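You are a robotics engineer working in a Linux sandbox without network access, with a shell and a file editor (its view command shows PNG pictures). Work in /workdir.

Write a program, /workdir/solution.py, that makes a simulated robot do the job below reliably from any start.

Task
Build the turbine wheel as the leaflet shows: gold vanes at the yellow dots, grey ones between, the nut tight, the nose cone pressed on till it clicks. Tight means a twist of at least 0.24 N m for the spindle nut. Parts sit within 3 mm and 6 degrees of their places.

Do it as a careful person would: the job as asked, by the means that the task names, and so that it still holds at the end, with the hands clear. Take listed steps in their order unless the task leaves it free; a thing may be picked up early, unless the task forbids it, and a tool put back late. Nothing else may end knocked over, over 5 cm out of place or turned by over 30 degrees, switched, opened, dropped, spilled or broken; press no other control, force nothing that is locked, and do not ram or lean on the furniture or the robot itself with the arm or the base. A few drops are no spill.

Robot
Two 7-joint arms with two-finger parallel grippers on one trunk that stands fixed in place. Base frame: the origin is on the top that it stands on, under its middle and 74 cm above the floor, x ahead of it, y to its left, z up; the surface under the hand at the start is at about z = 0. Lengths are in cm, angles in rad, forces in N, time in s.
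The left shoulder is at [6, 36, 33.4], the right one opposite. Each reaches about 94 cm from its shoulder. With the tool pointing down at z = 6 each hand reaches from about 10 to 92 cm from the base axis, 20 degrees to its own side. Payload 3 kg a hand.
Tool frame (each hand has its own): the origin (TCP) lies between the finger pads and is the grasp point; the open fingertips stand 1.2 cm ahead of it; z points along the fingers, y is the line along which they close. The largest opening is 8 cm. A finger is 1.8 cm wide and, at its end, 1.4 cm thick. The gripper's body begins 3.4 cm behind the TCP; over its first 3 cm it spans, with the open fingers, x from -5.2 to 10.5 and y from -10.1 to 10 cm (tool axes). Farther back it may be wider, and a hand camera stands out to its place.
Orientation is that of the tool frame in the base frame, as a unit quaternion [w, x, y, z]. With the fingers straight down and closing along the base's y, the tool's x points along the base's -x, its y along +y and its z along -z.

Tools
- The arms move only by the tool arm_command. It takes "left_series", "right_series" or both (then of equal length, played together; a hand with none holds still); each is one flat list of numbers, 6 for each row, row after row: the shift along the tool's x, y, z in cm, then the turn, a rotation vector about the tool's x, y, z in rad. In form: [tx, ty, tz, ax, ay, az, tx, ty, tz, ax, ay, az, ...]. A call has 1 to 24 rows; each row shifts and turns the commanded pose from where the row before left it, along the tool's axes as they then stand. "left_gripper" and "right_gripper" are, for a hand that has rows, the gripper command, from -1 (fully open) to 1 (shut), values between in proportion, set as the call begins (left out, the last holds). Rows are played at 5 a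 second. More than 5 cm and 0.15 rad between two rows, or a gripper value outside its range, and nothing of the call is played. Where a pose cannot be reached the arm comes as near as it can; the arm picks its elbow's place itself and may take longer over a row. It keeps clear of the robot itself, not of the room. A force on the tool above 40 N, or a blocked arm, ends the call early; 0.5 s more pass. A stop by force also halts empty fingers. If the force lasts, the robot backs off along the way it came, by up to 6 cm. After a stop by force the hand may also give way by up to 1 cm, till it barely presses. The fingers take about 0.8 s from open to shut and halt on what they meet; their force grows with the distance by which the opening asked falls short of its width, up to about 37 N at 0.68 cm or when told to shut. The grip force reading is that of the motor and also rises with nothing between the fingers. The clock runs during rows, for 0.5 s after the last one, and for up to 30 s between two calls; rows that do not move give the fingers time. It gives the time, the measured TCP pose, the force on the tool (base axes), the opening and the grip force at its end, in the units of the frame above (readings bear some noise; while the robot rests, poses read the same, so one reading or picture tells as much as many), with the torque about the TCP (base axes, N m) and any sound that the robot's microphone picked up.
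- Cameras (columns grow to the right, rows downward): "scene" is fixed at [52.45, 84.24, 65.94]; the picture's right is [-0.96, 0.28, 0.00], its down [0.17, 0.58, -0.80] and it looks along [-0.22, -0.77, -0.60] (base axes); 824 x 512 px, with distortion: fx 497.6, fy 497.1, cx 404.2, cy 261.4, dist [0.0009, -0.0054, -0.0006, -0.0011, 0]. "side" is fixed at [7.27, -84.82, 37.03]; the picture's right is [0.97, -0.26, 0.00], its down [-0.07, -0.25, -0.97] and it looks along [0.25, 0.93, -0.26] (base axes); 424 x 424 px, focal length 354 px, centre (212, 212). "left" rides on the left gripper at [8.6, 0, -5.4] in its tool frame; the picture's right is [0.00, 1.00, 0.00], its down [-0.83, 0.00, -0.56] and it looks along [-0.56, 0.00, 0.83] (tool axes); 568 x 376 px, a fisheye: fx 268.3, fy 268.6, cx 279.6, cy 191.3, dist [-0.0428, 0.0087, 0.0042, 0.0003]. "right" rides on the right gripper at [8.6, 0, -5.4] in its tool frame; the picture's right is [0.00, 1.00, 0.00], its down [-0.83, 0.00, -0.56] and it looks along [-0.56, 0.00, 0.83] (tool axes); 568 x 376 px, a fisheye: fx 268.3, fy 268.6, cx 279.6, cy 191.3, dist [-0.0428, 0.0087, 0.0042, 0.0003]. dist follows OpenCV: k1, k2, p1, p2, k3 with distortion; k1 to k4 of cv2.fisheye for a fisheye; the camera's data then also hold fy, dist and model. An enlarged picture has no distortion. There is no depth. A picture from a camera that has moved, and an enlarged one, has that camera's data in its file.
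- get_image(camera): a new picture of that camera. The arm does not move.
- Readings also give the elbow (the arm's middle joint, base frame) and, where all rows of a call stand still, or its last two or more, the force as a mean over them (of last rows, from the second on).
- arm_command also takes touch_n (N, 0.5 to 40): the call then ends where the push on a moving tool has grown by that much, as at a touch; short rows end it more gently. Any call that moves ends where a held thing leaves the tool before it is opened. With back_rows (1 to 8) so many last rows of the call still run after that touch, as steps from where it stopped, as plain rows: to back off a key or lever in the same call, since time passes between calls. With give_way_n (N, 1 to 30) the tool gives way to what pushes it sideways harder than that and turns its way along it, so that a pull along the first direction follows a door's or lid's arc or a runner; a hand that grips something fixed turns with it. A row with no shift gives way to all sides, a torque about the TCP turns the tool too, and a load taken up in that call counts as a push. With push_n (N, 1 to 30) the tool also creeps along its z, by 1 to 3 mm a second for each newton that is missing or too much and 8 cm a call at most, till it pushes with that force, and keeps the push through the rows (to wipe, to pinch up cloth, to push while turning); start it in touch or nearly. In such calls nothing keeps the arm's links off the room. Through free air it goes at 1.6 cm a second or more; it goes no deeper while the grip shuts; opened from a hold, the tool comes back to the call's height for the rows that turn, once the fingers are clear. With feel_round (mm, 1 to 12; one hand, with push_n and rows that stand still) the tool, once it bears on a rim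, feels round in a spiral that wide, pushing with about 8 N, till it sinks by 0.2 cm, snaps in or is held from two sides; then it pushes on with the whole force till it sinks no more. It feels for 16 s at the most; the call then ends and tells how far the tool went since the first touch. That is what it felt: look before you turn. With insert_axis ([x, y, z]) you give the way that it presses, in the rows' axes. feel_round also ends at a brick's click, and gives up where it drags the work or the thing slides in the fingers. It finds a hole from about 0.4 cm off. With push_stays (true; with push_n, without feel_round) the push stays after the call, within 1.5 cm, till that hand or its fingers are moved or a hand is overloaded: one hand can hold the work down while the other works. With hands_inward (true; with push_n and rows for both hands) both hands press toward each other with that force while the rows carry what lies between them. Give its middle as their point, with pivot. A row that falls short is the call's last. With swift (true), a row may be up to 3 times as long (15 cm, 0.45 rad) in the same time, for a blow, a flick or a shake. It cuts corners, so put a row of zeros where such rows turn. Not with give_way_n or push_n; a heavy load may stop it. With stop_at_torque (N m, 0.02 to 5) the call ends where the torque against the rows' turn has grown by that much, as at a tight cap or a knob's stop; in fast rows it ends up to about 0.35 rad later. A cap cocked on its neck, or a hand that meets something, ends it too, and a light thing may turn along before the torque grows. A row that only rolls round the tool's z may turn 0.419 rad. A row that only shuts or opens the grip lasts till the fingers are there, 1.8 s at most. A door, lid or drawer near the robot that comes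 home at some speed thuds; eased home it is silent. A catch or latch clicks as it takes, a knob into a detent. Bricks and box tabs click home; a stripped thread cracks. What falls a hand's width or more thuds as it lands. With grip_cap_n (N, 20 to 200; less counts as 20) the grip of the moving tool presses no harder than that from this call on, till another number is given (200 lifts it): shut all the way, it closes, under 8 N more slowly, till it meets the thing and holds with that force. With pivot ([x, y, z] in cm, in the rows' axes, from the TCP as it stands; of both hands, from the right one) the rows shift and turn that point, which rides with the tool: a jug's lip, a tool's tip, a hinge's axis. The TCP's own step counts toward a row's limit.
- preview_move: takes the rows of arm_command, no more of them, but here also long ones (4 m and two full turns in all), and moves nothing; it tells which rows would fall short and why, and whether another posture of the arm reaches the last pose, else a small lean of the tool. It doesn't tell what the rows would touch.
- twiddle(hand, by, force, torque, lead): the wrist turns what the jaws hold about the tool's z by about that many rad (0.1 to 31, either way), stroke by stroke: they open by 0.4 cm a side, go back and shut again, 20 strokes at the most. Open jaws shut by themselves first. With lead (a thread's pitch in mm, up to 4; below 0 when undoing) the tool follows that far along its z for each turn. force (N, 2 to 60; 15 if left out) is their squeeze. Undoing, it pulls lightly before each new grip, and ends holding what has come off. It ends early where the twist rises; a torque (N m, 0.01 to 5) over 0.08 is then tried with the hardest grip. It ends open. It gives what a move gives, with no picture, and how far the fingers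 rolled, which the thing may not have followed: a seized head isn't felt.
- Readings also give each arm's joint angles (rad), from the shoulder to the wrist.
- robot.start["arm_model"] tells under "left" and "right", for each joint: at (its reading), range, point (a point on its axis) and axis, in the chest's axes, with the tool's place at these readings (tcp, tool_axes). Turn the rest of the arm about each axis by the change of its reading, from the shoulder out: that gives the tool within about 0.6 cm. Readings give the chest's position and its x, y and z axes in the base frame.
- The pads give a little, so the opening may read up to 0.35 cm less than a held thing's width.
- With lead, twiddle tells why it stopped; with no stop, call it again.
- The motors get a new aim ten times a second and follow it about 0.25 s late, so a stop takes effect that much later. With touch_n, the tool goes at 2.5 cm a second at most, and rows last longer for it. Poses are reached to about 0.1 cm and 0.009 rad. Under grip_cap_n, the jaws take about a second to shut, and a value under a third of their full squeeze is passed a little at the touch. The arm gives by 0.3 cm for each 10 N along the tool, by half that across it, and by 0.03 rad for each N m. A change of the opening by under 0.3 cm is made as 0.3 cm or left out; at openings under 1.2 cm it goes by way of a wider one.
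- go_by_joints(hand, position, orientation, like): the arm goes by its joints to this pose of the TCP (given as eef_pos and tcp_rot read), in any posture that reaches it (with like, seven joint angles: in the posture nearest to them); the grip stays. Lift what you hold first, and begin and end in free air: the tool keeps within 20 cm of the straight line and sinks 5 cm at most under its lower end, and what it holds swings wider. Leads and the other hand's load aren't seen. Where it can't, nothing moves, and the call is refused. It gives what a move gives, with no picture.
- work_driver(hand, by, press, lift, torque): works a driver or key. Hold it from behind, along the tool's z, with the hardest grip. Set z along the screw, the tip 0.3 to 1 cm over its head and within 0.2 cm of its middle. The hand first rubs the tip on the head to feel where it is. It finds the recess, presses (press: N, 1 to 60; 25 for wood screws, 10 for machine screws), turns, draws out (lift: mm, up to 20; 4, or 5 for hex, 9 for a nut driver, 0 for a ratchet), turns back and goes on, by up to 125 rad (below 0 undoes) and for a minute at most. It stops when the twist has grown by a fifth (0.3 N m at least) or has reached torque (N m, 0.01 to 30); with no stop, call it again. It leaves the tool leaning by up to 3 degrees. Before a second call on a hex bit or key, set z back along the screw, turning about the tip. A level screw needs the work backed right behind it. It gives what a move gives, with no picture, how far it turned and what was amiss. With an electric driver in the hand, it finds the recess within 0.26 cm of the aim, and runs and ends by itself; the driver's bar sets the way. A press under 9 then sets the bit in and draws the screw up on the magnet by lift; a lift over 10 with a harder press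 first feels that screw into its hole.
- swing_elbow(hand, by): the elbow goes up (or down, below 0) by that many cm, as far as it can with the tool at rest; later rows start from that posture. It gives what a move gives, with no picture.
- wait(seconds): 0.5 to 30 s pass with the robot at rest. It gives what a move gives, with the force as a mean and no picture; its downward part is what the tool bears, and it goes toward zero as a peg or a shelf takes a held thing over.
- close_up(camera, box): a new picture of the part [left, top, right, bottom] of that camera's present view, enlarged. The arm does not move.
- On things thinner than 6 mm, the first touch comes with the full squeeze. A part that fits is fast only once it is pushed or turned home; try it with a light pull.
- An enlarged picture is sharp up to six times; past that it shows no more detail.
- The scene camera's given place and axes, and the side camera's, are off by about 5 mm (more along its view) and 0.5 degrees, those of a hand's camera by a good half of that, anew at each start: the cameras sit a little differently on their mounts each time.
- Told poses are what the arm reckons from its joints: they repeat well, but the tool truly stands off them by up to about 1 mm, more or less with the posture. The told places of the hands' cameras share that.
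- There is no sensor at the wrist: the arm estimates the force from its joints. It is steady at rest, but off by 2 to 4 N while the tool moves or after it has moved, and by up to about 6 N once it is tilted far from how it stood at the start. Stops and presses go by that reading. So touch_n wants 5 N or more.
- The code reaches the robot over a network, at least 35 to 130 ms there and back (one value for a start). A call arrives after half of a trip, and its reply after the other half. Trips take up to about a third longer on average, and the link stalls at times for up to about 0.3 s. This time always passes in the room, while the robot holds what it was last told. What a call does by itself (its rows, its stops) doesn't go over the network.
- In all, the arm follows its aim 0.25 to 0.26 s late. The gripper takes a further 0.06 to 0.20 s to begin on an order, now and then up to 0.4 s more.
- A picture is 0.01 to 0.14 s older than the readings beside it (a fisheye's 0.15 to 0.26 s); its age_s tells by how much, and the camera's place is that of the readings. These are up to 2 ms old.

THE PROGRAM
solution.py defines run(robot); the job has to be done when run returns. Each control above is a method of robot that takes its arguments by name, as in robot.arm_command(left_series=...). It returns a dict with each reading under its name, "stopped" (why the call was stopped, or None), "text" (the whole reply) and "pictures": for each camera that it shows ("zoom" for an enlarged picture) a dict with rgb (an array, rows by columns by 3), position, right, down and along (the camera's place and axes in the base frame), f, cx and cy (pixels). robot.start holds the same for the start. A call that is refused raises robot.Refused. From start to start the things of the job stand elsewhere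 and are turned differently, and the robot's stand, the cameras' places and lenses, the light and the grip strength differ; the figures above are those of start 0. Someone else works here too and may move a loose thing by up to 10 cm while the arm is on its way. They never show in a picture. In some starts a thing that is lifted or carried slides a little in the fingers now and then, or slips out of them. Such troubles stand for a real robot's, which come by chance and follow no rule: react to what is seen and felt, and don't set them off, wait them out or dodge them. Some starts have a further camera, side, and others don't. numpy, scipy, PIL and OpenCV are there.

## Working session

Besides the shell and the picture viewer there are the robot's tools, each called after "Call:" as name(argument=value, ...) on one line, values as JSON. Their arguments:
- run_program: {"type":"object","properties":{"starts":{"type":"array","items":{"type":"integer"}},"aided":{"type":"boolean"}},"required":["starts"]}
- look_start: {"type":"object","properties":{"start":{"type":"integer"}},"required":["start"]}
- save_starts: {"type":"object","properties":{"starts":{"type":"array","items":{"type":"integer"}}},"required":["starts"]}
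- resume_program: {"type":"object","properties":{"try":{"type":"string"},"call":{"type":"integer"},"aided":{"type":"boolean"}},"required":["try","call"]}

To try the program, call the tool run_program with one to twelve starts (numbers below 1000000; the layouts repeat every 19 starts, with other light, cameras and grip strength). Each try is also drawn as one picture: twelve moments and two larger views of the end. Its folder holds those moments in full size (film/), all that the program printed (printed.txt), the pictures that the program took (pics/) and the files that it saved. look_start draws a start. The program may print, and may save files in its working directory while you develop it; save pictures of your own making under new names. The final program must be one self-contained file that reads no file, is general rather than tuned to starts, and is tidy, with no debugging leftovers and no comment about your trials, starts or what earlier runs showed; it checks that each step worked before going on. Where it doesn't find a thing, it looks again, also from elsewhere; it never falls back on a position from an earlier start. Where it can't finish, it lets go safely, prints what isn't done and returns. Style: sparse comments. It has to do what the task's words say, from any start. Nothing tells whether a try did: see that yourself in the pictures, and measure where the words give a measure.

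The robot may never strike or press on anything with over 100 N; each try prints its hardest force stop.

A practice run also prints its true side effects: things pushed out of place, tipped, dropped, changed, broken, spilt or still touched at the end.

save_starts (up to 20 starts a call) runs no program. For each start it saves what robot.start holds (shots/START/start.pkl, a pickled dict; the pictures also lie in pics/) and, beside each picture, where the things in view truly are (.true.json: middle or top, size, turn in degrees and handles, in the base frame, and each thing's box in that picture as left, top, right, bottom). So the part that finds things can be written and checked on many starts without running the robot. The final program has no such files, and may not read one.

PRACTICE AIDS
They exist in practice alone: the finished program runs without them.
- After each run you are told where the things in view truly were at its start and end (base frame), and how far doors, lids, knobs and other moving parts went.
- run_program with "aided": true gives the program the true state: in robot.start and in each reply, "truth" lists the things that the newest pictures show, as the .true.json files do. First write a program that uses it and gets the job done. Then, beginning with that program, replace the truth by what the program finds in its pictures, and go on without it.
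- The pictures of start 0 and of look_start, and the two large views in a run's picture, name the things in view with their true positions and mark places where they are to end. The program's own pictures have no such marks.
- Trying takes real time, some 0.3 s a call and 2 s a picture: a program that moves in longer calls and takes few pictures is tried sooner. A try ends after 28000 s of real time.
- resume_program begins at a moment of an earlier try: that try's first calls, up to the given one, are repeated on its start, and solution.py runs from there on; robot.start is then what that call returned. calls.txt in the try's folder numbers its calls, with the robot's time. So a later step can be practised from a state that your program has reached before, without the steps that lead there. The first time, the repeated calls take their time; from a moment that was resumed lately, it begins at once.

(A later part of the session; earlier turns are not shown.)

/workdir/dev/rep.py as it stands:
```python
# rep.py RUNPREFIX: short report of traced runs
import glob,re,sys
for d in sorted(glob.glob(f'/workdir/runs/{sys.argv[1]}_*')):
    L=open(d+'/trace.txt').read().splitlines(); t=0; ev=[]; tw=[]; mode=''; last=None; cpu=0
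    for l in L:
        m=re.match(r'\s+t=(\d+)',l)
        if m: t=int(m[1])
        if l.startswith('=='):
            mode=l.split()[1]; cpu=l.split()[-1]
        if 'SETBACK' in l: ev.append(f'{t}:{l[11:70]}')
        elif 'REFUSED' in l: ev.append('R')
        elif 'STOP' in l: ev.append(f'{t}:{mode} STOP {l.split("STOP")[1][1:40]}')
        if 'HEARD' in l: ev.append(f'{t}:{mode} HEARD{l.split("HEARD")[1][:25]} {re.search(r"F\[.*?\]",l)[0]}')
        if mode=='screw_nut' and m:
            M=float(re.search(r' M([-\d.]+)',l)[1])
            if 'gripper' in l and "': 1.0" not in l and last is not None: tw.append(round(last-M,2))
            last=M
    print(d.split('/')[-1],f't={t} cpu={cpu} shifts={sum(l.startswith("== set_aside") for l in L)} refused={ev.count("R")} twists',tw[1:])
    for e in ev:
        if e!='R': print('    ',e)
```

Call:
run_program(starts=[26,33,32,20,21,22,23,24,25,28,29,31])

```text
start 26: the program ran to its end; ended at 1438 s after 874 calls; force stops 0; side effects: none; picture: runs/035_start26/film.png
truly, at the start (base frame, cm): brass sleeve middle [8.5, 11.2, 0.8], turned 64.0 degrees; turbine disc middle [46.8, 32.9, 2.1], turned 13.0 degrees; gold turbine vane middle [11.6, 18.8, 1.1], turned 96.0 degrees; grey turbine vane middle [16.1, 12.7, 1.1], turned 89.0 degrees; gold turbine vane middle [19.6, 26.8, 1.1], turned 74.0 degrees; grey turbine vane middle [23.7, 13.0, 1.1], turned 60.0 degrees; gold turbine vane middle [30.8, 24.0, 1.1], turned 74.0 degrees; grey turbine vane middle [3.4, 22.9, 1.1], turned 132.0 degrees; gold turbine vane middle [21.9, -11.0, 1.1], turned -76.0 degrees; grey turbine vane middle [10.6, -15.1, 1.1], turned -73.0 degrees; gold turbine vane middle [39.5, -16.4, 1.1], turned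 -71.0 degrees; grey turbine vane middle [21.1, -24.9, 1.1], turned -89.0 degrees; gold turbine vane middle [4.4, -13.0, 1.1], turned -71.0 degrees; grey turbine vane middle [32.1, -13.6, 1.1], turned -55.0 degrees; cover plate middle [12.1, -1.2, 1.0], turned 170.0 degrees; thick washer middle [23.6, -42.2, 0.5], turned 122.0 degrees
truly, at the end (base frame, cm): brass sleeve middle [27.5, -0.1, 4.8], turned 2.0 degrees; turbine disc middle [27.5, 0.0, 7.6], turned 27.0 degrees; gold turbine vane middle [27.8, 6.9, 6.9], turned 88.0 degrees; grey turbine vane middle [31.2, 5.8, 6.9], turned 58.0 degrees; gold turbine vane middle [21.5, -3.1, 6.9], turned -153.0 degrees; grey turbine vane middle [30.6, -6.0, 6.9], turned -63.0 degrees; gold turbine vane middle [33.6, 3.2, 6.9], turned 27.0 degrees; grey turbine vane middle [24.3, 6.1, 6.9], turned 118.0 degrees; gold turbine vane middle [33.3, -3.7, 6.9], turned -33.0 degrees; grey turbine vane middle [20.7, 0.3, 6.9], turned 177.0 degrees; gold turbine vane middle [27.2, -6.8, 6.9], turned -93.0 degrees; grey turbine vane middle [23.8, -5.7, 6.9], turned -123.0 degrees; gold turbine vane middle [21.8, 3.7, 6.9], turned 147.0 degrees; grey turbine vane middle [34.4, -0.3, 6.9], turned -3.0 degrees; cover plate middle [27.5, 0.0, 9.0], turned -167.0 degrees; thick washer middle [27.5, 0.0, 10.4], turned 156.0 degrees
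Trying again: no free way for the left arm.
Trying again: no free way for the left arm.
The turbine wheel is built.

start 33: the program ran to its end; ended at 1205 s after 777 calls; force stops 0; side effects: none; picture: runs/035_start33/film.png
truly, at the start (base frame, cm): brass sleeve middle [14.9, 13.6, 0.8], turned -95.0 degrees; turbine disc middle [49.1, 8.8, 2.1], turned 168.0 degrees; gold turbine vane middle [19.0, -2.8, 1.1], turned -167.0 degrees; grey turbine vane middle [28.2, -3.6, 1.1], turned 75.0 degrees; gold turbine vane middle [31.8, 16.6, 1.1], turned 96.0 degrees; grey turbine vane middle [29.5, 5.2, 1.1], turned 106.0 degrees; gold turbine vane middle [35.7, 8.3, 1.1], turned -86.0 degrees; grey turbine vane middle [19.2, 6.9, 1.1], turned 4.0 degrees; gold turbine vane middle [26.3, -14.5, 1.1], turned -101.0 degrees; grey turbine vane middle [19.2, -18.6, 1.1], turned -62.0 degrees; gold turbine vane middle [36.4, -25.7, 1.1], turned 130.0 degrees; grey turbine vane middle [20.2, -30.7, 1.1], turned -96.0 degrees; gold turbine vane middle [24.7, -40.7, 1.1], turned -118.0 degrees; grey turbine vane middle [29.8, -28.4, 1.1], turned -107.0 degrees; cover plate middle [48.6, -23.5, 1.0], turned 147.0 degrees; thick washer middle [14.4, -46.1, 0.5], turned 33.0 degrees
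truly, at the end (base frame, cm): brass sleeve middle [37.5, -10.0, 4.8], turned -158.0 degrees; turbine disc middle [37.5, -10.0, 7.6], turned 147.0 degrees; gold turbine vane middle [31.4, -13.1, 6.9], turned -153.0 degrees; grey turbine vane middle [40.6, -16.1, 6.9], turned -62.0 degrees; gold turbine vane middle [37.8, -3.2, 6.9], turned 87.0 degrees; grey turbine vane middle [34.3, -3.9, 6.9], turned 118.0 degrees; gold turbine vane middle [31.8, -6.3, 6.9], turned 147.0 degrees; grey turbine vane middle [41.1, -4.2, 6.9], turned 58.0 degrees; gold turbine vane middle [43.5, -6.8, 6.9], turned 28.0 degrees; grey turbine vane middle [44.3, -10.3, 6.9], turned -3.0 degrees; gold turbine vane middle [43.2, -13.7, 6.9], turned -32.0 degrees; grey turbine vane middle [33.8, -15.7, 6.9], turned -122.0 degrees; gold turbine vane middle [37.2, -16.8, 6.9], turned -93.0 degrees; grey turbine vane middle [30.7, -9.7, 6.9], turned 177.0 degrees; cover plate middle [37.4, -10.0, 9.0], turned 142.0 degrees; thick washer middle [37.5, -10.0, 10.4], turned 115.0 degrees
Trying again: stopped (right hand): the held thing left the tool; the commanded pose is now the measured one.
Trying again: the gold vane slipped out of the fingers.
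Trying again: the grey vane slipped out of the fingers.
Trying again: the nut slipped out of the fingers.
Trying again: the nut slipped out of the fingers.
The turbine wheel is built.

start 32: the program ran to its end; ended at 1336 s after 818 calls; force stops 0; side effects: none; picture: runs/035_start32/film.png
truly, at the start (base frame, cm): brass sleeve middle [39.7, 12.7, 0.8], turned -29.0 degrees; turbine disc middle [52.7, 37.5, 2.1], turned 115.0 degrees; gold turbine vane middle [10.9, 17.9, 1.1], turned 115.0 degrees; grey turbine vane middle [24.9, 15.9, 1.1], turned 112.0 degrees; gold turbine vane middle [25.0, 27.5, 1.1], turned 76.0 degrees; grey turbine vane middle [36.6, 23.3, 1.1], turned 80.0 degrees; gold turbine vane middle [31.9, 31.5, 1.1], turned 111.0 degrees; grey turbine vane middle [19.8, 34.6, 1.1], turned 92.0 degrees; gold turbine vane middle [15.0, -3.9, 1.1], turned -179.0 degrees; grey turbine vane middle [22.3, -11.0, 1.1], turned -55.0 degrees; gold turbine vane middle [39.3, -7.7, 1.1], turned -127.0 degrees; grey turbine vane middle [24.8, -24.7, 1.1], turned -87.0 degrees; gold turbine vane middle [14.4, -15.8, 1.1], turned 179.0 degrees; grey turbine vane middle [30.9, -19.3, 1.1], turned -112.0 degrees; cover plate middle [44.7, -32.6, 1.0], turned -98.0 degrees; thick washer middle [21.7, 2.4, 0.5], turned 38.0 degrees
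truly, at the end (base frame, cm): brass sleeve middle [32.5, 5.0, 4.8], turned -35.0 degrees; turbine disc middle [32.5, 5.0, 7.6], turned 88.0 degrees; gold turbine vane middle [26.5, 1.8, 6.9], turned -152.0 degrees; grey turbine vane middle [25.7, 5.2, 6.9], turned 178.0 degrees; gold turbine vane middle [26.7, 8.6, 6.9], turned 148.0 degrees; grey turbine vane middle [36.1, 10.8, 6.9], turned 58.0 degrees; gold turbine vane middle [32.2, -1.8, 6.9], turned -92.0 degrees; grey turbine vane middle [29.2, 11.0, 6.9], turned 118.0 degrees; gold turbine vane middle [38.5, 8.2, 6.9], turned 28.0 degrees; grey turbine vane middle [39.3, 4.8, 6.9], turned -2.0 degrees; gold turbine vane middle [38.3, 1.4, 6.9], turned -32.0 degrees; grey turbine vane middle [28.9, -0.8, 6.9], turned -122.0 degrees; gold turbine vane middle [32.7, 11.8, 6.9], turned 88.0 degrees; grey turbine vane middle [35.7, -1.0, 6.9], turned -62.0 degrees; cover plate middle [32.4, 5.0, 9.0], turned -41.0 degrees; thick washer middle [32.5, 5.0, 10.4], turned 133.0 degrees
Trying again: the washer caught on the way in.
Trying again: the nose cone caught on the way in.
The turbine wheel is built.

start 20: the program ran to its end; ended at 1088 s after 708 calls; force stops 0; side effects: none; picture: runs/035_start20/film.png
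truly, at the start (base frame, cm): brass sleeve middle [22.4, 7.9, 0.8], turned -9.0 degrees; turbine disc middle [48.9, 16.4, 2.1], turned -81.0 degrees; gold turbine vane middle [19.3, 15.8, 1.1], turned 61.0 degrees; grey turbine vane middle [28.6, 10.3, 1.1], turned 121.0 degrees; gold turbine vane middle [31.1, 27.0, 1.1], turned 98.0 degrees; grey turbine vane middle [37.6, 14.5, 1.1], turned -31.0 degrees; gold turbine vane middle [37.1, 26.6, 1.1], turned -82.0 degrees; grey turbine vane middle [20.3, 28.1, 1.1], turned 124.0 degrees; gold turbine vane middle [31.9, -12.7, 1.1], turned -104.0 degrees; grey turbine vane middle [21.3, -3.5, 1.1], turned -119.0 degrees; gold turbine vane middle [37.2, -12.5, 1.1], turned -77.0 degrees; grey turbine vane middle [22.4, -13.2, 1.1], turned -84.0 degrees; gold turbine vane middle [14.4, -13.7, 1.1], turned -94.0 degrees; grey turbine vane middle [39.5, -21.4, 1.1], turned -97.0 degrees; cover plate middle [49.2, -16.5, 1.0], turned 10.0 degrees; thick washer middle [17.8, -21.4, 0.5], turned -20.0 degrees
truly, at the end (base frame, cm): brass sleeve middle [37.5, 0.0, 4.8], turned -59.0 degrees; turbine disc middle [37.5, 0.0, 7.6], turned -30.0 degrees; gold turbine vane middle [31.6, 3.5, 6.9], turned 150.0 degrees; grey turbine vane middle [34.0, -5.9, 6.9], turned -120.0 degrees; gold turbine vane middle [43.5, 3.4, 6.9], turned 30.0 degrees; grey turbine vane middle [41.0, 5.9, 6.9], turned 59.0 degrees; gold turbine vane middle [43.4, -3.5, 6.9], turned -30.0 degrees; grey turbine vane middle [34.1, 5.9, 6.9], turned 120.0 degrees; gold turbine vane middle [37.5, 6.8, 6.9], turned 90.0 degrees; grey turbine vane middle [30.7, 0.0, 6.9], turned 180.0 degrees; gold turbine vane middle [37.4, -6.8, 6.9], turned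 -91.0 degrees; grey turbine vane middle [44.3, -0.1, 6.9], turned 0.0 degrees; gold turbine vane middle [31.6, -3.4, 6.9], turned -150.0 degrees; grey turbine vane middle [40.9, -5.9, 6.9], turned -60.0 degrees; cover plate middle [37.5, 0.0, 9.0], turned 8.0 degrees; thick washer middle [37.5, 0.0, 10.4], turned 9.0 degrees
Trying again: the sleeve was missed by the fingers.
Trying again: the nose cone caught on the way in.
Trying again: the nose cone caught on the way in.
The turbine wheel is built.

start 21: the program ran to its end; ended at 1070 s after 647 calls; force stops 0; side effects: none; picture: runs/035_start21/film.png
truly, at the start (base frame, cm): brass sleeve middle [29.3, 34.9, 0.8], turned 125.0 degrees; turbine disc middle [48.8, 30.5, 2.1], turned 6.0 degrees; gold turbine vane middle [21.5, 4.1, 1.1], turned 111.0 degrees; grey turbine vane middle [31.1, 9.7, 1.1], turned 79.0 degrees; gold turbine vane middle [19.8, 12.4, 1.1], turned 114.0 degrees; grey turbine vane middle [39.9, 6.3, 1.1], turned 86.0 degrees; gold turbine vane middle [46.9, 12.5, 1.1], turned 75.0 degrees; grey turbine vane middle [19.7, 19.4, 1.1], turned 26.0 degrees; gold turbine vane middle [32.2, -23.2, 1.1], turned -72.0 degrees; grey turbine vane middle [13.3, -11.3, 1.1], turned -73.0 degrees; gold turbine vane middle [28.8, -13.9, 1.1], turned -77.0 degrees; grey turbine vane middle [39.5, -22.9, 1.1], turned -68.0 degrees; gold turbine vane middle [25.9, -31.2, 1.1], turned 7.0 degrees; grey turbine vane middle [38.2, -31.6, 1.1], turned -79.0 degrees; cover plate middle [49.3, -15.5, 1.0], turned 96.0 degrees; thick washer middle [22.8, -14.4, 0.5], turned -99.0 degrees
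truly, at the end (base frame, cm): brass sleeve middle [37.5, -5.0, 4.8], turned 90.0 degrees; turbine disc middle [37.5, -5.0, 7.6], turned -30.0 degrees; gold turbine vane middle [31.6, -8.3, 6.9], turned -151.0 degrees; grey turbine vane middle [44.4, -5.0, 6.9], turned 0.0 degrees; gold turbine vane middle [37.5, -11.8, 6.9], turned -91.0 degrees; grey turbine vane middle [41.0, 0.9, 6.9], turned 60.0 degrees; gold turbine vane middle [43.5, -1.6, 6.9], turned 30.0 degrees; grey turbine vane middle [30.7, -4.9, 6.9], turned 179.0 degrees; gold turbine vane middle [31.7, -1.5, 6.9], turned 150.0 degrees; grey turbine vane middle [34.1, -10.9, 6.9], turned -120.0 degrees; gold turbine vane middle [43.4, -8.5, 6.9], turned -30.0 degrees; grey turbine vane middle [40.9, -10.9, 6.9], turned -60.0 degrees; gold turbine vane middle [37.6, 1.8, 6.9], turned 90.0 degrees; grey turbine vane middle [34.2, 1.0, 6.9], turned 120.0 degrees; cover plate middle [37.6, -5.0, 9.0], turned 98.0 degrees; thick washer middle [37.5, -5.0, 10.4], turned -77.0 degrees
Trying again: stopped (right hand): the held thing left the tool; the commanded pose is now the measured one.
Trying again: the grey vane slipped out of the fingers.
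The turbine wheel is built.

start 22: the program ran to its end; ended at 1078 s after 677 calls; force stops 0; side effects: none; picture: runs/035_start22/film.png
truly, at the start (base frame, cm): brass sleeve middle [55.8, 30.5, 0.8], turned 151.0 degrees; turbine disc middle [48.8, 18.0, 2.1], turned -106.0 degrees; gold turbine vane middle [21.9, 5.0, 1.1], turned 54.0 degrees; grey turbine vane middle [29.5, 8.7, 1.1], turned 85.0 degrees; gold turbine vane middle [31.8, 25.9, 1.1], turned 80.0 degrees; grey turbine vane middle [35.5, 13.8, 1.1], turned -72.0 degrees; gold turbine vane middle [38.0, 27.5, 1.1], turned 92.0 degrees; grey turbine vane middle [25.8, 21.4, 1.1], turned 106.0 degrees; gold turbine vane middle [31.6, -14.0, 1.1], turned -75.0 degrees; grey turbine vane middle [16.3, -11.9, 1.1], turned -109.0 degrees; gold turbine vane middle [37.1, -13.5, 1.1], turned -83.0 degrees; grey turbine vane middle [32.2, -23.2, 1.1], turned -85.0 degrees; gold turbine vane middle [22.8, -21.3, 1.1], turned 85.0 degrees; grey turbine vane middle [38.4, -22.6, 1.1], turned -100.0 degrees; cover plate middle [49.9, -11.2, 1.0], turned -9.0 degrees; thick washer middle [26.4, -33.7, 0.5], turned 42.0 degrees
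truly, at the end (base frame, cm): brass sleeve middle [37.5, 0.1, 4.8], turned 115.0 degrees; turbine disc middle [37.5, 0.0, 7.6], turned -90.0 degrees; gold turbine vane middle [43.4, -3.3, 6.9], turned -30.0 degrees; grey turbine vane middle [44.3, 0.1, 6.9], turned 0.0 degrees; gold turbine vane middle [37.5, -6.8, 6.9], turned -90.0 degrees; grey turbine vane middle [30.7, 0.0, 6.9], turned -180.0 degrees; gold turbine vane middle [31.6, 3.4, 6.9], turned 150.0 degrees; grey turbine vane middle [40.9, 6.0, 6.9], turned 60.0 degrees; gold turbine vane middle [37.5, 6.8, 6.9], turned 90.0 degrees; grey turbine vane middle [40.9, -5.9, 6.9], turned -60.0 degrees; gold turbine vane middle [31.6, -3.4, 6.9], turned -150.0 degrees; grey turbine vane middle [34.1, -5.9, 6.9], turned -120.0 degrees; gold turbine vane middle [43.4, 3.5, 6.9], turned 30.0 degrees; grey turbine vane middle [34.1, 5.9, 6.9], turned 120.0 degrees; cover plate middle [37.5, 0.0, 9.0], turned -12.0 degrees; thick washer middle [37.6, 0.0, 10.4], turned 103.0 degrees
Trying again: the grey vane was missed by the fingers.
Trying again: the gold vane slipped out of the fingers.
Trying again: the grey vane slipped out of the fingers.
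The turbine wheel is built.

start 23: the program ran to its end; ended at 1174 s after 757 calls; force stops 0; side effects: none; picture: runs/035_start23/film.png
truly, at the start (base frame, cm): brass sleeve middle [23.8, 55.5, 0.8], turned 79.0 degrees; turbine disc middle [49.6, 39.5, 2.1], turned 0.0 degrees; gold turbine vane middle [28.6, 18.7, 1.1], turned 111.0 degrees; grey turbine vane middle [18.8, 20.2, 1.1], turned -160.0 degrees; gold turbine vane middle [30.6, 35.9, 1.1], turned 108.0 degrees; grey turbine vane middle [47.0, 27.2, 1.1], turned 104.0 degrees; gold turbine vane middle [39.3, 25.6, 1.1], turned -66.0 degrees; grey turbine vane middle [38.7, 41.2, 1.1], turned 122.0 degrees; gold turbine vane middle [23.9, 2.0, 1.1], turned -76.0 degrees; grey turbine vane middle [19.1, -5.5, 1.1], turned -82.0 degrees; gold turbine vane middle [34.5, -6.8, 1.1], turned -15.0 degrees; grey turbine vane middle [31.9, -14.3, 1.1], turned -89.0 degrees; gold turbine vane middle [12.5, -9.8, 1.1], turned -115.0 degrees; grey turbine vane middle [23.8, -16.5, 1.1], turned -92.0 degrees; cover plate middle [49.1, 5.3, 1.0], turned -167.0 degrees; thick washer middle [46.2, -14.1, 0.5], turned -11.0 degrees
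truly, at the end (base frame, cm): brass sleeve middle [37.4, 10.0, 4.8], turned -125.0 degrees; turbine disc middle [37.5, 10.0, 7.6], turned -30.0 degrees; gold turbine vane middle [37.5, 3.2, 6.9], turned -90.0 degrees; grey turbine vane middle [40.9, 4.1, 6.9], turned -60.0 degrees; gold turbine vane middle [31.6, 13.4, 6.9], turned 150.0 degrees; grey turbine vane middle [44.3, 10.0, 6.9], turned 0.0 degrees; gold turbine vane middle [43.4, 13.4, 6.9], turned 30.0 degrees; grey turbine vane middle [30.7, 10.0, 6.9], turned 180.0 degrees; gold turbine vane middle [31.6, 6.6, 6.9], turned -150.0 degrees; grey turbine vane middle [34.1, 15.9, 6.9], turned 120.0 degrees; gold turbine vane middle [43.4, 6.5, 6.9], turned -31.0 degrees; grey turbine vane middle [41.0, 15.9, 6.9], turned 60.0 degrees; gold turbine vane middle [37.5, 16.8, 6.9], turned 90.0 degrees; grey turbine vane middle [34.0, 4.0, 6.9], turned -120.0 degrees; cover plate middle [37.5, 10.0, 9.0], turned 36.0 degrees; thick washer middle [37.5, 10.1, 10.4], turned -9.0 degrees
Trying again: the gold vane slipped out of the fingers.
Trying again: the gold vane was missed by the fingers.
Trying again: stopped (right hand): the held thing left the tool; the commanded pose is now the measured one.
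Trying again: the gold vane slipped out of the fingers.
The turbine wheel is built.

start 24: the program ran to its end; ended at 1043 s after 623 calls; force stops 0; side effects: none; picture: runs/035_start24/film.png
truly, at the start (base frame, cm): brass sleeve middle [13.0, 21.9, 0.8], turned 103.0 degrees; turbine disc middle [48.1, 43.7, 2.1], turned 15.0 degrees; gold turbine vane middle [21.4, 24.1, 1.1], turned 113.0 degrees; grey turbine vane middle [19.2, 10.5, 1.1], turned -149.0 degrees; gold turbine vane middle [43.8, 28.9, 1.1], turned -90.0 degrees; grey turbine vane middle [50.4, 23.9, 1.1], turned 75.0 degrees; gold turbine vane middle [31.2, 24.0, 1.1], turned 105.0 degrees; grey turbine vane middle [37.2, 41.3, 1.1], turned 93.0 degrees; gold turbine vane middle [19.2, 2.7, 1.1], turned -120.0 degrees; grey turbine vane middle [27.6, -5.2, 1.1], turned -98.0 degrees; gold turbine vane middle [36.3, -6.0, 1.1], turned -116.0 degrees; grey turbine vane middle [18.6, -10.6, 1.1], turned 2.0 degrees; gold turbine vane middle [25.0, -20.7, 1.1], turned -76.0 degrees; grey turbine vane middle [34.6, -15.1, 1.1], turned -71.0 degrees; cover plate middle [48.6, -3.3, 1.0], turned -153.0 degrees; thick washer middle [52.1, -16.1, 0.5], turned 43.0 degrees
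truly, at the end (base frame, cm): brass sleeve middle [37.5, 10.0, 4.8], turned 75.0 degrees; turbine disc middle [37.5, 10.0, 7.6], turned -30.0 degrees; gold turbine vane middle [31.6, 13.5, 6.9], turned 150.0 degrees; grey turbine vane middle [30.7, 10.1, 6.9], turned 180.0 degrees; gold turbine vane middle [43.4, 13.4, 6.9], turned 30.0 degrees; grey turbine vane middle [44.3, 10.0, 6.9], turned 0.0 degrees; gold turbine vane middle [37.5, 3.2, 6.9], turned -90.0 degrees; grey turbine vane middle [34.1, 16.0, 6.9], turned 120.0 degrees; gold turbine vane middle [31.6, 6.6, 6.9], turned -150.0 degrees; grey turbine vane middle [34.1, 4.1, 6.9], turned -120.0 degrees; gold turbine vane middle [43.4, 6.6, 6.9], turned -30.0 degrees; grey turbine vane middle [40.9, 15.9, 6.9], turned 60.0 degrees; gold turbine vane middle [37.5, 16.9, 6.9], turned 90.0 degrees; grey turbine vane middle [40.9, 4.1, 6.9], turned -60.0 degrees; cover plate middle [37.5, 10.0, 9.0], turned -155.0 degrees; thick washer middle [37.5, 9.9, 10.4], turned 78.0 degrees
The turbine wheel is built.

start 25: the program ran to its end; ended at 752 s after 530 calls; force stops 0; side effects: none; picture: runs/035_start25/film.png
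truly, at the start (base frame, cm): brass sleeve middle [23.8, 32.8, 0.8], turned 42.0 degrees; turbine disc middle [54.4, 37.5, 2.1], turned -133.0 degrees; gold turbine vane middle [20.8, 13.2, 1.1], turned 65.0 degrees; grey turbine vane middle [26.1, 9.3, 1.1], turned 93.0 degrees; gold turbine vane middle [31.7, 19.3, 1.1], turned 119.0 degrees; grey turbine vane middle [34.0, 10.7, 1.1], turned 94.0 degrees; gold turbine vane middle [36.7, 27.2, 1.1], turned 76.0 degrees; grey turbine vane middle [13.7, 19.6, 1.1], turned 111.0 degrees; gold turbine vane middle [19.6, -12.4, 1.1], turned -65.0 degrees; grey turbine vane middle [26.4, -8.7, 1.1], turned -65.0 degrees; gold turbine vane middle [35.2, -14.0, 1.1], turned 41.0 degrees; grey turbine vane middle [44.3, -13.8, 1.1], turned -71.0 degrees; gold turbine vane middle [21.3, -23.7, 1.1], turned 28.0 degrees; grey turbine vane middle [31.6, -22.4, 1.1], turned -55.0 degrees; cover plate middle [55.0, -29.3, 1.0], turned -150.0 degrees; thick washer middle [21.1, -34.5, 0.5], turned 47.0 degrees
truly, at the end (base frame, cm): brass sleeve middle [37.6, 0.0, 4.8], turned -2.0 degrees; turbine disc middle [37.5, 0.0, 7.7], turned -91.0 degrees; gold turbine vane middle [37.4, -6.9, 6.9], turned -91.0 degrees; grey turbine vane middle [34.2, 6.1, 6.9], turned 119.0 degrees; gold turbine vane middle [31.5, -3.3, 6.9], turned -151.0 degrees; grey turbine vane middle [41.1, 5.9, 6.9], turned 59.0 degrees; gold turbine vane middle [31.6, 3.6, 6.9], turned 149.0 degrees; grey turbine vane middle [33.9, -5.9, 6.9], turned -121.0 degrees; gold turbine vane middle [43.4, -3.6, 6.9], turned -31.0 degrees; grey turbine vane middle [44.4, -0.2, 6.9], turned -1.0 degrees; gold turbine vane middle [43.5, 3.3, 6.9], turned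 28.0 degrees; grey turbine vane middle [40.8, -6.0, 6.9], turned -61.0 degrees; gold turbine vane middle [37.7, 6.9, 6.8], turned 89.0 degrees; grey turbine vane middle [30.7, 0.2, 6.8], turned 179.0 degrees; cover plate middle [55.0, -29.3, 1.0], turned -150.0 degrees; thick washer middle [21.1, -34.5, 0.5], turned 47.0 degrees
Trying again: the grey vane is not in its seat.
Trying again: the seat of the grey vane is out of reach.
Trying again: the seat of the grey vane is out of reach.
Trying again: the seat of the grey vane is out of reach.
Trying again: the seat of the grey vane is out of reach.
Trying again: the seat of the grey vane is out of reach.
Trying again: the seat of the grey vane is out of reach.
Trying again: the seat of the grey vane is out of reach.
Trying again: the seat of the grey vane is out of reach.
Trying again: the seat of the grey vane is out of reach.
Trying again: the seat of the grey vane is out of reach.
Trying again: the seat of the grey vane is out of reach.
Trying again: the seat of the grey vane is out of reach.
Trying again: the seat of the grey vane is out of reach.
Trying again: the seat of the grey vane is out of reach.
Trying again: the seat of the grey vane is out of reach.
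Not finished: the seat of the grey vane is out of reach. Not done: grey vane, cover plate, washer, nut, nose cone

start 28: the program ran to its end; ended at 1013 s after 633 calls; force stops 0; side effects: none; picture: runs/035_start28/film.png
truly, at the start (base frame, cm): brass sleeve middle [45.3, 20.1, 0.8], turned -145.0 degrees; turbine disc middle [48.1, 3.7, 2.1], turned 169.0 degrees; gold turbine vane middle [27.0, -0.8, 1.1], turned 61.0 degrees; grey turbine vane middle [26.5, 9.6, 1.1], turned 103.0 degrees; gold turbine vane middle [20.2, 6.8, 1.1], turned 106.0 degrees; grey turbine vane middle [36.9, 11.1, 1.1], turned 98.0 degrees; gold turbine vane middle [35.9, 19.0, 1.1], turned 67.0 degrees; grey turbine vane middle [22.6, 17.1, 1.1], turned 89.0 degrees; gold turbine vane middle [29.9, -14.4, 1.1], turned -77.0 degrees; grey turbine vane middle [18.9, -17.5, 1.1], turned -109.0 degrees; gold turbine vane middle [35.6, -19.5, 1.1], turned -72.0 degrees; grey turbine vane middle [29.6, -28.4, 1.1], turned -95.0 degrees; gold turbine vane middle [31.9, -37.5, 1.1], turned -87.0 degrees; grey turbine vane middle [35.2, -29.6, 1.1], turned -60.0 degrees; cover plate middle [48.3, -21.3, 1.0], turned 148.0 degrees; thick washer middle [19.6, -44.6, 0.5], turned 152.0 degrees
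truly, at the end (base frame, cm): brass sleeve middle [37.5, -5.0, 4.8], turned -174.0 degrees; turbine disc middle [37.5, -5.0, 7.6], turned 150.0 degrees; gold turbine vane middle [43.4, -1.6, 6.9], turned 30.0 degrees; grey turbine vane middle [34.1, -10.9, 6.9], turned -120.0 degrees; gold turbine vane middle [37.5, -11.8, 6.9], turned -90.0 degrees; grey turbine vane middle [40.9, 0.9, 6.9], turned 60.0 degrees; gold turbine vane middle [31.6, -1.5, 6.9], turned 150.0 degrees; grey turbine vane middle [44.3, -5.0, 6.9], turned -1.0 degrees; gold turbine vane middle [37.5, 1.8, 6.9], turned 90.0 degrees; grey turbine vane middle [30.6, -5.0, 6.9], turned -180.0 degrees; gold turbine vane middle [43.4, -8.4, 6.9], turned -30.0 degrees; grey turbine vane middle [34.1, 0.9, 6.9], turned 120.0 degrees; gold turbine vane middle [31.6, -8.4, 6.9], turned -150.0 degrees; grey turbine vane middle [40.9, -10.9, 6.9], turned -60.0 degrees; cover plate middle [37.5, -5.0, 9.0], turned -180.0 degrees; thick washer middle [37.4, -5.0, 10.4], turned 146.0 degrees
The turbine wheel is built.

start 29: the program ran to its end; ended at 1152 s after 698 calls; force stops 0; side effects: none; picture: runs/035_start29/film.png
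truly, at the start (base frame, cm): brass sleeve middle [9.9, 17.8, 0.8], turned -12.0 degrees; turbine disc middle [49.8, 28.0, 2.1], turned 175.0 degrees; gold turbine vane middle [13.9, 10.2, 1.1], turned 68.0 degrees; grey turbine vane middle [23.6, 8.0, 1.1], turned 77.0 degrees; gold turbine vane middle [30.0, 17.2, 1.1], turned 124.0 degrees; grey turbine vane middle [38.8, 13.4, 1.1], turned 158.0 degrees; gold turbine vane middle [39.3, 29.8, 1.1], turned 73.0 degrees; grey turbine vane middle [22.2, 20.6, 1.1], turned 121.0 degrees; gold turbine vane middle [30.5, -14.3, 1.1], turned -58.0 degrees; grey turbine vane middle [24.0, -15.7, 1.1], turned -110.0 degrees; gold turbine vane middle [37.2, -11.0, 1.1], turned -103.0 degrees; grey turbine vane middle [38.5, -19.4, 1.1], turned -103.0 degrees; gold turbine vane middle [30.7, -25.1, 1.1], turned -92.0 degrees; grey turbine vane middle [43.2, -30.3, 1.1], turned 157.0 degrees; cover plate middle [11.0, -17.0, 1.0], turned -54.0 degrees; thick washer middle [23.4, -1.4, 0.5], turned -21.0 degrees
truly, at the end (base frame, cm): brass sleeve middle [37.4, 0.0, 4.8], turned -38.0 degrees; turbine disc middle [37.5, 0.0, 7.6], turned 89.0 degrees; gold turbine vane middle [37.4, -6.8, 6.9], turned -91.0 degrees; grey turbine vane middle [30.7, 0.1, 6.9], turned 179.0 degrees; gold turbine vane middle [31.6, 3.5, 6.9], turned 149.0 degrees; grey turbine vane middle [44.3, -0.1, 6.9], turned -1.0 degrees; gold turbine vane middle [43.4, -3.5, 6.9], turned -31.0 degrees; grey turbine vane middle [34.0, -5.9, 6.9], turned -121.0 degrees; gold turbine vane middle [31.6, -3.3, 6.9], turned -151.0 degrees; grey turbine vane middle [40.9, -6.0, 6.9], turned -61.0 degrees; gold turbine vane middle [43.5, 3.3, 6.9],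 turned 29.0 degrees; grey turbine vane middle [34.1, 6.0, 6.9], turned 120.0 degrees; gold turbine vane middle [37.6, 6.9, 6.9], turned 89.0 degrees; grey turbine vane middle [41.0, 5.9, 6.9], turned 59.0 degrees; cover plate middle [37.6, 0.0, 9.0], turned 31.0 degrees; thick washer middle [37.5, 0.0, 10.4], turned 0.0 degrees
The turbine wheel is built.

start 31: the program ran to its end; ended at 1084 s after 636 calls; force stops 0; side effects: none; picture: runs/035_start31/film.png
truly, at the start (base frame, cm): brass sleeve middle [31.1, 35.3, 0.8], turned -71.0 degrees; turbine disc middle [55.7, 31.4, 2.1], turned -152.0 degrees; gold turbine vane middle [18.3, 8.2, 1.1], turned 90.0 degrees; grey turbine vane middle [29.5, 16.3, 1.1], turned 94.0 degrees; gold turbine vane middle [23.8, 17.1, 1.1], turned -101.0 degrees; grey turbine vane middle [43.6, 11.4, 1.1], turned 66.0 degrees; gold turbine vane middle [33.2, 28.2, 1.1], turned 96.0 degrees; grey turbine vane middle [36.6, 15.6, 1.1], turned 71.0 degrees; gold turbine vane middle [25.9, -7.9, 1.1], turned -89.0 degrees; grey turbine vane middle [22.2, -16.3, 1.1], turned -69.0 degrees; gold turbine vane middle [30.9, -12.2, 1.1], turned -99.0 degrees; grey turbine vane middle [36.9, -17.7, 1.1], turned -81.0 degrees; gold turbine vane middle [24.8, -28.6, 1.1], turned -25.0 degrees; grey turbine vane middle [34.8, -27.5, 1.1], turned -87.0 degrees; cover plate middle [51.8, -35.0, 1.0], turned -3.0 degrees; thick washer middle [45.2, -11.4, 0.5], turned -2.0 degrees
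truly, at the end (base frame, cm): brass sleeve middle [37.5, 0.0, 4.8], turned -107.0 degrees; turbine disc middle [37.5, 0.0, 7.6], turned -150.0 degrees; gold turbine vane middle [31.6, 3.5, 6.9], turned 150.0 degrees; grey turbine vane middle [44.3, -0.1, 6.9], turned 0.0 degrees; gold turbine vane middle [37.4, -6.8, 6.9], turned -90.0 degrees; grey turbine vane middle [40.9, -5.9, 6.9], turned -60.0 degrees; gold turbine vane middle [31.6, -3.4, 6.9], turned -150.0 degrees; grey turbine vane middle [41.0, 5.9, 6.9], turned 59.0 degrees; gold turbine vane middle [43.5, 3.4, 6.9], turned 29.0 degrees; grey turbine vane middle [34.1, 6.0, 6.9], turned 120.0 degrees; gold turbine vane middle [37.5, 6.9, 6.9], turned 90.0 degrees; grey turbine vane middle [30.7, 0.0, 6.9], turned -180.0 degrees; gold turbine vane middle [43.4, -3.5, 6.9], turned -31.0 degrees; grey turbine vane middle [34.1, -5.9, 6.9], turned -120.0 degrees; cover plate middle [37.5, 0.0, 9.0], turned 53.0 degrees; thick washer middle [37.5, 0.0, 10.4], turned 179.0 degrees
Trying again: the nut was missed by the fingers.
Not finished: the nut does not come tight. Not done: nut, nose cone
```

```bash
cd /workdir; ls; ls runs | tail -30; wc -l src/*; python3 dev/rep.py 035
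```

```text
dev
pics
runs
shots
solution.py
src
src_v1
src_v2
start0
025_start3
025_start7
026_start3
027_start0
027_start11
027_start7
028_start7
029_start0
030_start0
031_start0
032_start0
033_start26
033_start27
033_start30
033_start32
033_start33
033_start34
034_start27
035_start20
035_start21
035_start22
035_start23
035_start24
035_start25
035_start26
035_start28
035_start29
035_start31
035_start32
035_start33
  180 src/a_geom.py
  180 src/b_parts.py
   92 src/c_arm.py
   91 src/d_space.py
  256 src/e_vision.py
  214 src/f_hand.py
  137 src/g_bench.py
  445 src/h_job.py
 1595 total
035_start20 t=1088 cpu=49 shifts=3 refused=0 twists [0.19, 0.16, 0.11, 0.0, 0.17, 0.08, 0.16, 0.0, 0.17, 0.26, 0.29]
     128:the sleeve was missed by the fingers
     704:fit_in STOP stopped in row 19 (left hand): the forc
     736:fit_in STOP stopped in row 17 (left hand): the forc
     893:screw_nut STOP the twist at the wrist rose to the torq
     929:screw_nut STOP the twist at the wrist rose to the torq
     962:screw_nut STOP the twist at the wrist rose to the torq
     1008:fit_in STOP stopped in row 14 (left hand): the forc
     1009:fit_in STOP stopped in row 2 (left hand): the force
     1010:the nose cone caught on the way in
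     1019:fit_in STOP stopped in row 13 (left hand): the forc
     1020:fit_in STOP stopped in row 2 (left hand): the force
     1021:the nose cone caught on the way in
     1031:set_aside STOP stopped in row 14 (left hand): the forc
     1062:fit_in STOP stopped in row 14 (left hand): the forc
     1079:press_cone HEARD snap F[-2.8  0.5 19.7]
035_start21 t=1070 cpu=52 shifts=2 refused=0 twists [0.12, 0.19, 0.32, 0.01, 0.31, 0.21, 0.31]
     447:fit_in STOP stopped (right hand): the held thing le
     447:stopped (right hand): the held thing left the tool; the com
     447:the grey vane slipped out of the fingers
     956:screw_nut STOP the twist at the wrist rose to the torq
     990:screw_nut STOP the twist at the wrist rose to the torq
     1060:press_cone HEARD snap F[ 0.3 -2.  17.9]
035_start22 t=1078 cpu=60 shifts=5 refused=0 twists [0.34, 0.41, 0.32]
     93:the grey vane was missed by the fingers
     119:set_aside STOP stopped in row 3 (right hand): the held
     119:the gold vane slipped out of the fingers
     546:take STOP stopped in row 6 (right hand): the held
     546:the grey vane slipped out of the fingers
     680:set_aside STOP stopped in row 14 (left hand): the forc
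     844:fit_in STOP stopped in row 17 (left hand): the forc
     1008:screw_nut STOP the twist at the wrist rose to the torq
     1068:press_cone HEARD snap F[-2.8  5.4 19.6]
035_start23 t=1174 cpu=69 shifts=8 refused=2 twists [0.34, 0.3, 0.36]
     113:take STOP stopped in row 5 (left hand): the held 
     113:the gold vane slipped out of the fingers
     161:the gold vane was missed by the fingers
     336:fit_in STOP stopped in row 24 (left hand): the forc
     566:set_aside STOP stopped (right hand): the held thing le
     566:set_aside HEARD thud F[-0.4  1.4  0.5]
     566:stopped (right hand): the held thing left the tool; the com
     566:the gold vane slipped out of the fingers
     594:set_aside STOP stopped in row 14 (right hand): the for
     1098:screw_nut STOP the twist at the wrist rose to the torq
     1165:press_cone HEARD snap F[-4.2  0.1 13.7]
035_start24 t=1043 cpu=40 shifts=3 refused=0 twists [0.33, 0.37, 0.28]
     108:set_aside STOP stopped in row 14 (right hand): the for
     792:fit_in STOP stopped in row 17 (right hand): the for
     963:screw_nut STOP the twist at the wrist rose to the torq
     1033:press_cone HEARD snap F[-0.3  2.2 19.7]
035_start25 t=752 cpu=47 shifts=4 refused=0 twists []
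     660:the grey vane is not in its seat
     743:the seat of the grey vane is out of reach
     743:the seat of the grey vane is out of reach
     743:the seat of the grey vane is out of reach
     743:the seat of the grey vane is out of reach
     743:the seat of the grey vane is out of reach
     743:the seat of the grey vane is out of reach
     743:the seat of the grey vane is out of reach
     743:the seat of the grey vane is out of reach
     743:the seat of the grey vane is out of reach
     743:the seat of the grey vane is out of reach
     743:the seat of the grey vane is out of reach
     743:the seat of the grey vane is out of reach
     743:the seat of the grey vane is out of reach
     743:the seat of the grey vane is out of reach
     743:the seat of the grey vane is out of reach
035_start26 t=1438 cpu=85 shifts=12 refused=12 twists [0.21, 0.2, 0.27, 0.01, 0.21, 0.24, 0.27]
     621:no free way for the left arm
     1110:no free way for the left arm
     1146:fit_in STOP stopped in row 17 (left hand): the forc
     1316:screw_nut STOP the twist at the wrist rose to the torq
     1349:screw_nut STOP the twist at the wrist rose to the torq
     1410:fit_in STOP stopped in row 14 (right hand): the for
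     1412:fit_in STOP stopped in row 4 (right hand): the forc
     1426:press_cone HEARD snap F[-0.8 -3.6 15.3]
035_start28 t=1013 cpu=44 shifts=4 refused=1 twists [0.28, 0.31, 0.3]
     938:screw_nut STOP the twist at the wrist rose to the torq
     1004:press_cone HEARD snap F[-4.2 -4.  19.8]
035_start29 t=1152 cpu=55 shifts=5 refused=0 twists [0.19, 0.18, 0.21, 0.0, 0.23, 0.24, 0.17, 0.01, 0.2, 0.26, 0.31]
     103:set_aside STOP stopped in row 14 (right hand): the for
     845:fit_in STOP stopped in row 17 (right hand): the for
     1012:screw_nut STOP the twist at the wrist rose to the torq
     1044:screw_nut STOP the twist at the wrist rose to the torq
     1077:screw_nut STOP the twist at the wrist rose to the torq
     1142:press_cone HEARD snap F[ 1.1 -2.7 20. ]
035_start31 t=1084 cpu=44 shifts=2 refused=1 twists [0.25, 0.08, -0.05, 0.0, 0.1, 0.21, 0.19, -0.01, 0.16, 0.31, 0.16, 0.0, 0.2, 0.23, 0.23]
     740:the nut was missed by the fingers
     781:fit_in STOP stopped in row 17 (right hand): the for
     952:screw_nut STOP the twist at the wrist rose to the torq
     988:screw_nut STOP the twist at the wrist rose to the torq
     1022:screw_nut STOP the twist at the wrist rose to the torq
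     1055:screw_nut STOP the twist at the wrist rose to the torq
035_start32 t=1336 cpu=70 shifts=8 refused=0 twists [0.11, 0.33, -0.01, -0.01, 0.08, 0.11, 0.15, 0.02, 0.08, 0.44, -0.12, -0.01, 0.24, 0.25, 0.22]
     103:set_aside STOP stopped in row 14 (right hand): the for
     919:fit_in STOP stopped in row 18 (right hand): the for
     920:fit_in STOP stopped in row 3 (right hand): the forc
     921:the washer caught on the way in
     972:fit_in STOP stopped in row 17 (left hand): the forc
     1141:screw_nut STOP the twist at the wrist rose to the torq
     1172:screw_nut STOP the twist at the wrist rose to the torq
     1205:screw_nut STOP the twist at the wrist rose to the torq
     1238:screw_nut STOP the twist at the wrist rose to the torq
     1297:fit_in STOP stopped in row 13 (right hand): the for
     1298:fit_in STOP stopped in row 3 (right hand): the forc
     1299:the nose cone caught on the way in
     1310:fit_in STOP stopped in row 15 (right hand): the for
     1326:press_cone HEARD snap F[-0.7 -2.1 16.8]
035_start33 t=1204 cpu=77 shifts=7 refused=0 twists [0.41, 0.42, 0.48]
     338:fit_in STOP stopped (right hand): the held thing le
     338:fit_in HEARD thud F[-0.8 -0.9  0.9]
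     338:stopped (right hand): the held thing left the tool; the com
     338:the gold vane slipped out of the fingers
     614:take STOP stopped in row 6 (right hand): the held
     614:the grey vane slipped out of the fingers
     917:take STOP stopped in row 5 (right hand): the held
     917:the nut slipped out of the fingers
     936:take STOP stopped in row 6 (right hand): the held
     936:the nut slipped out of the fingers
     965:fit_in STOP stopped in row 17 (right hand): the for
     1133:screw_nut STOP the twist at the wrist rose to the torq
     1180:fit_in STOP stopped in row 14 (right hand): the for
     1196:press_cone HEARD snap F[-2.9 -2.6 16.7]
```

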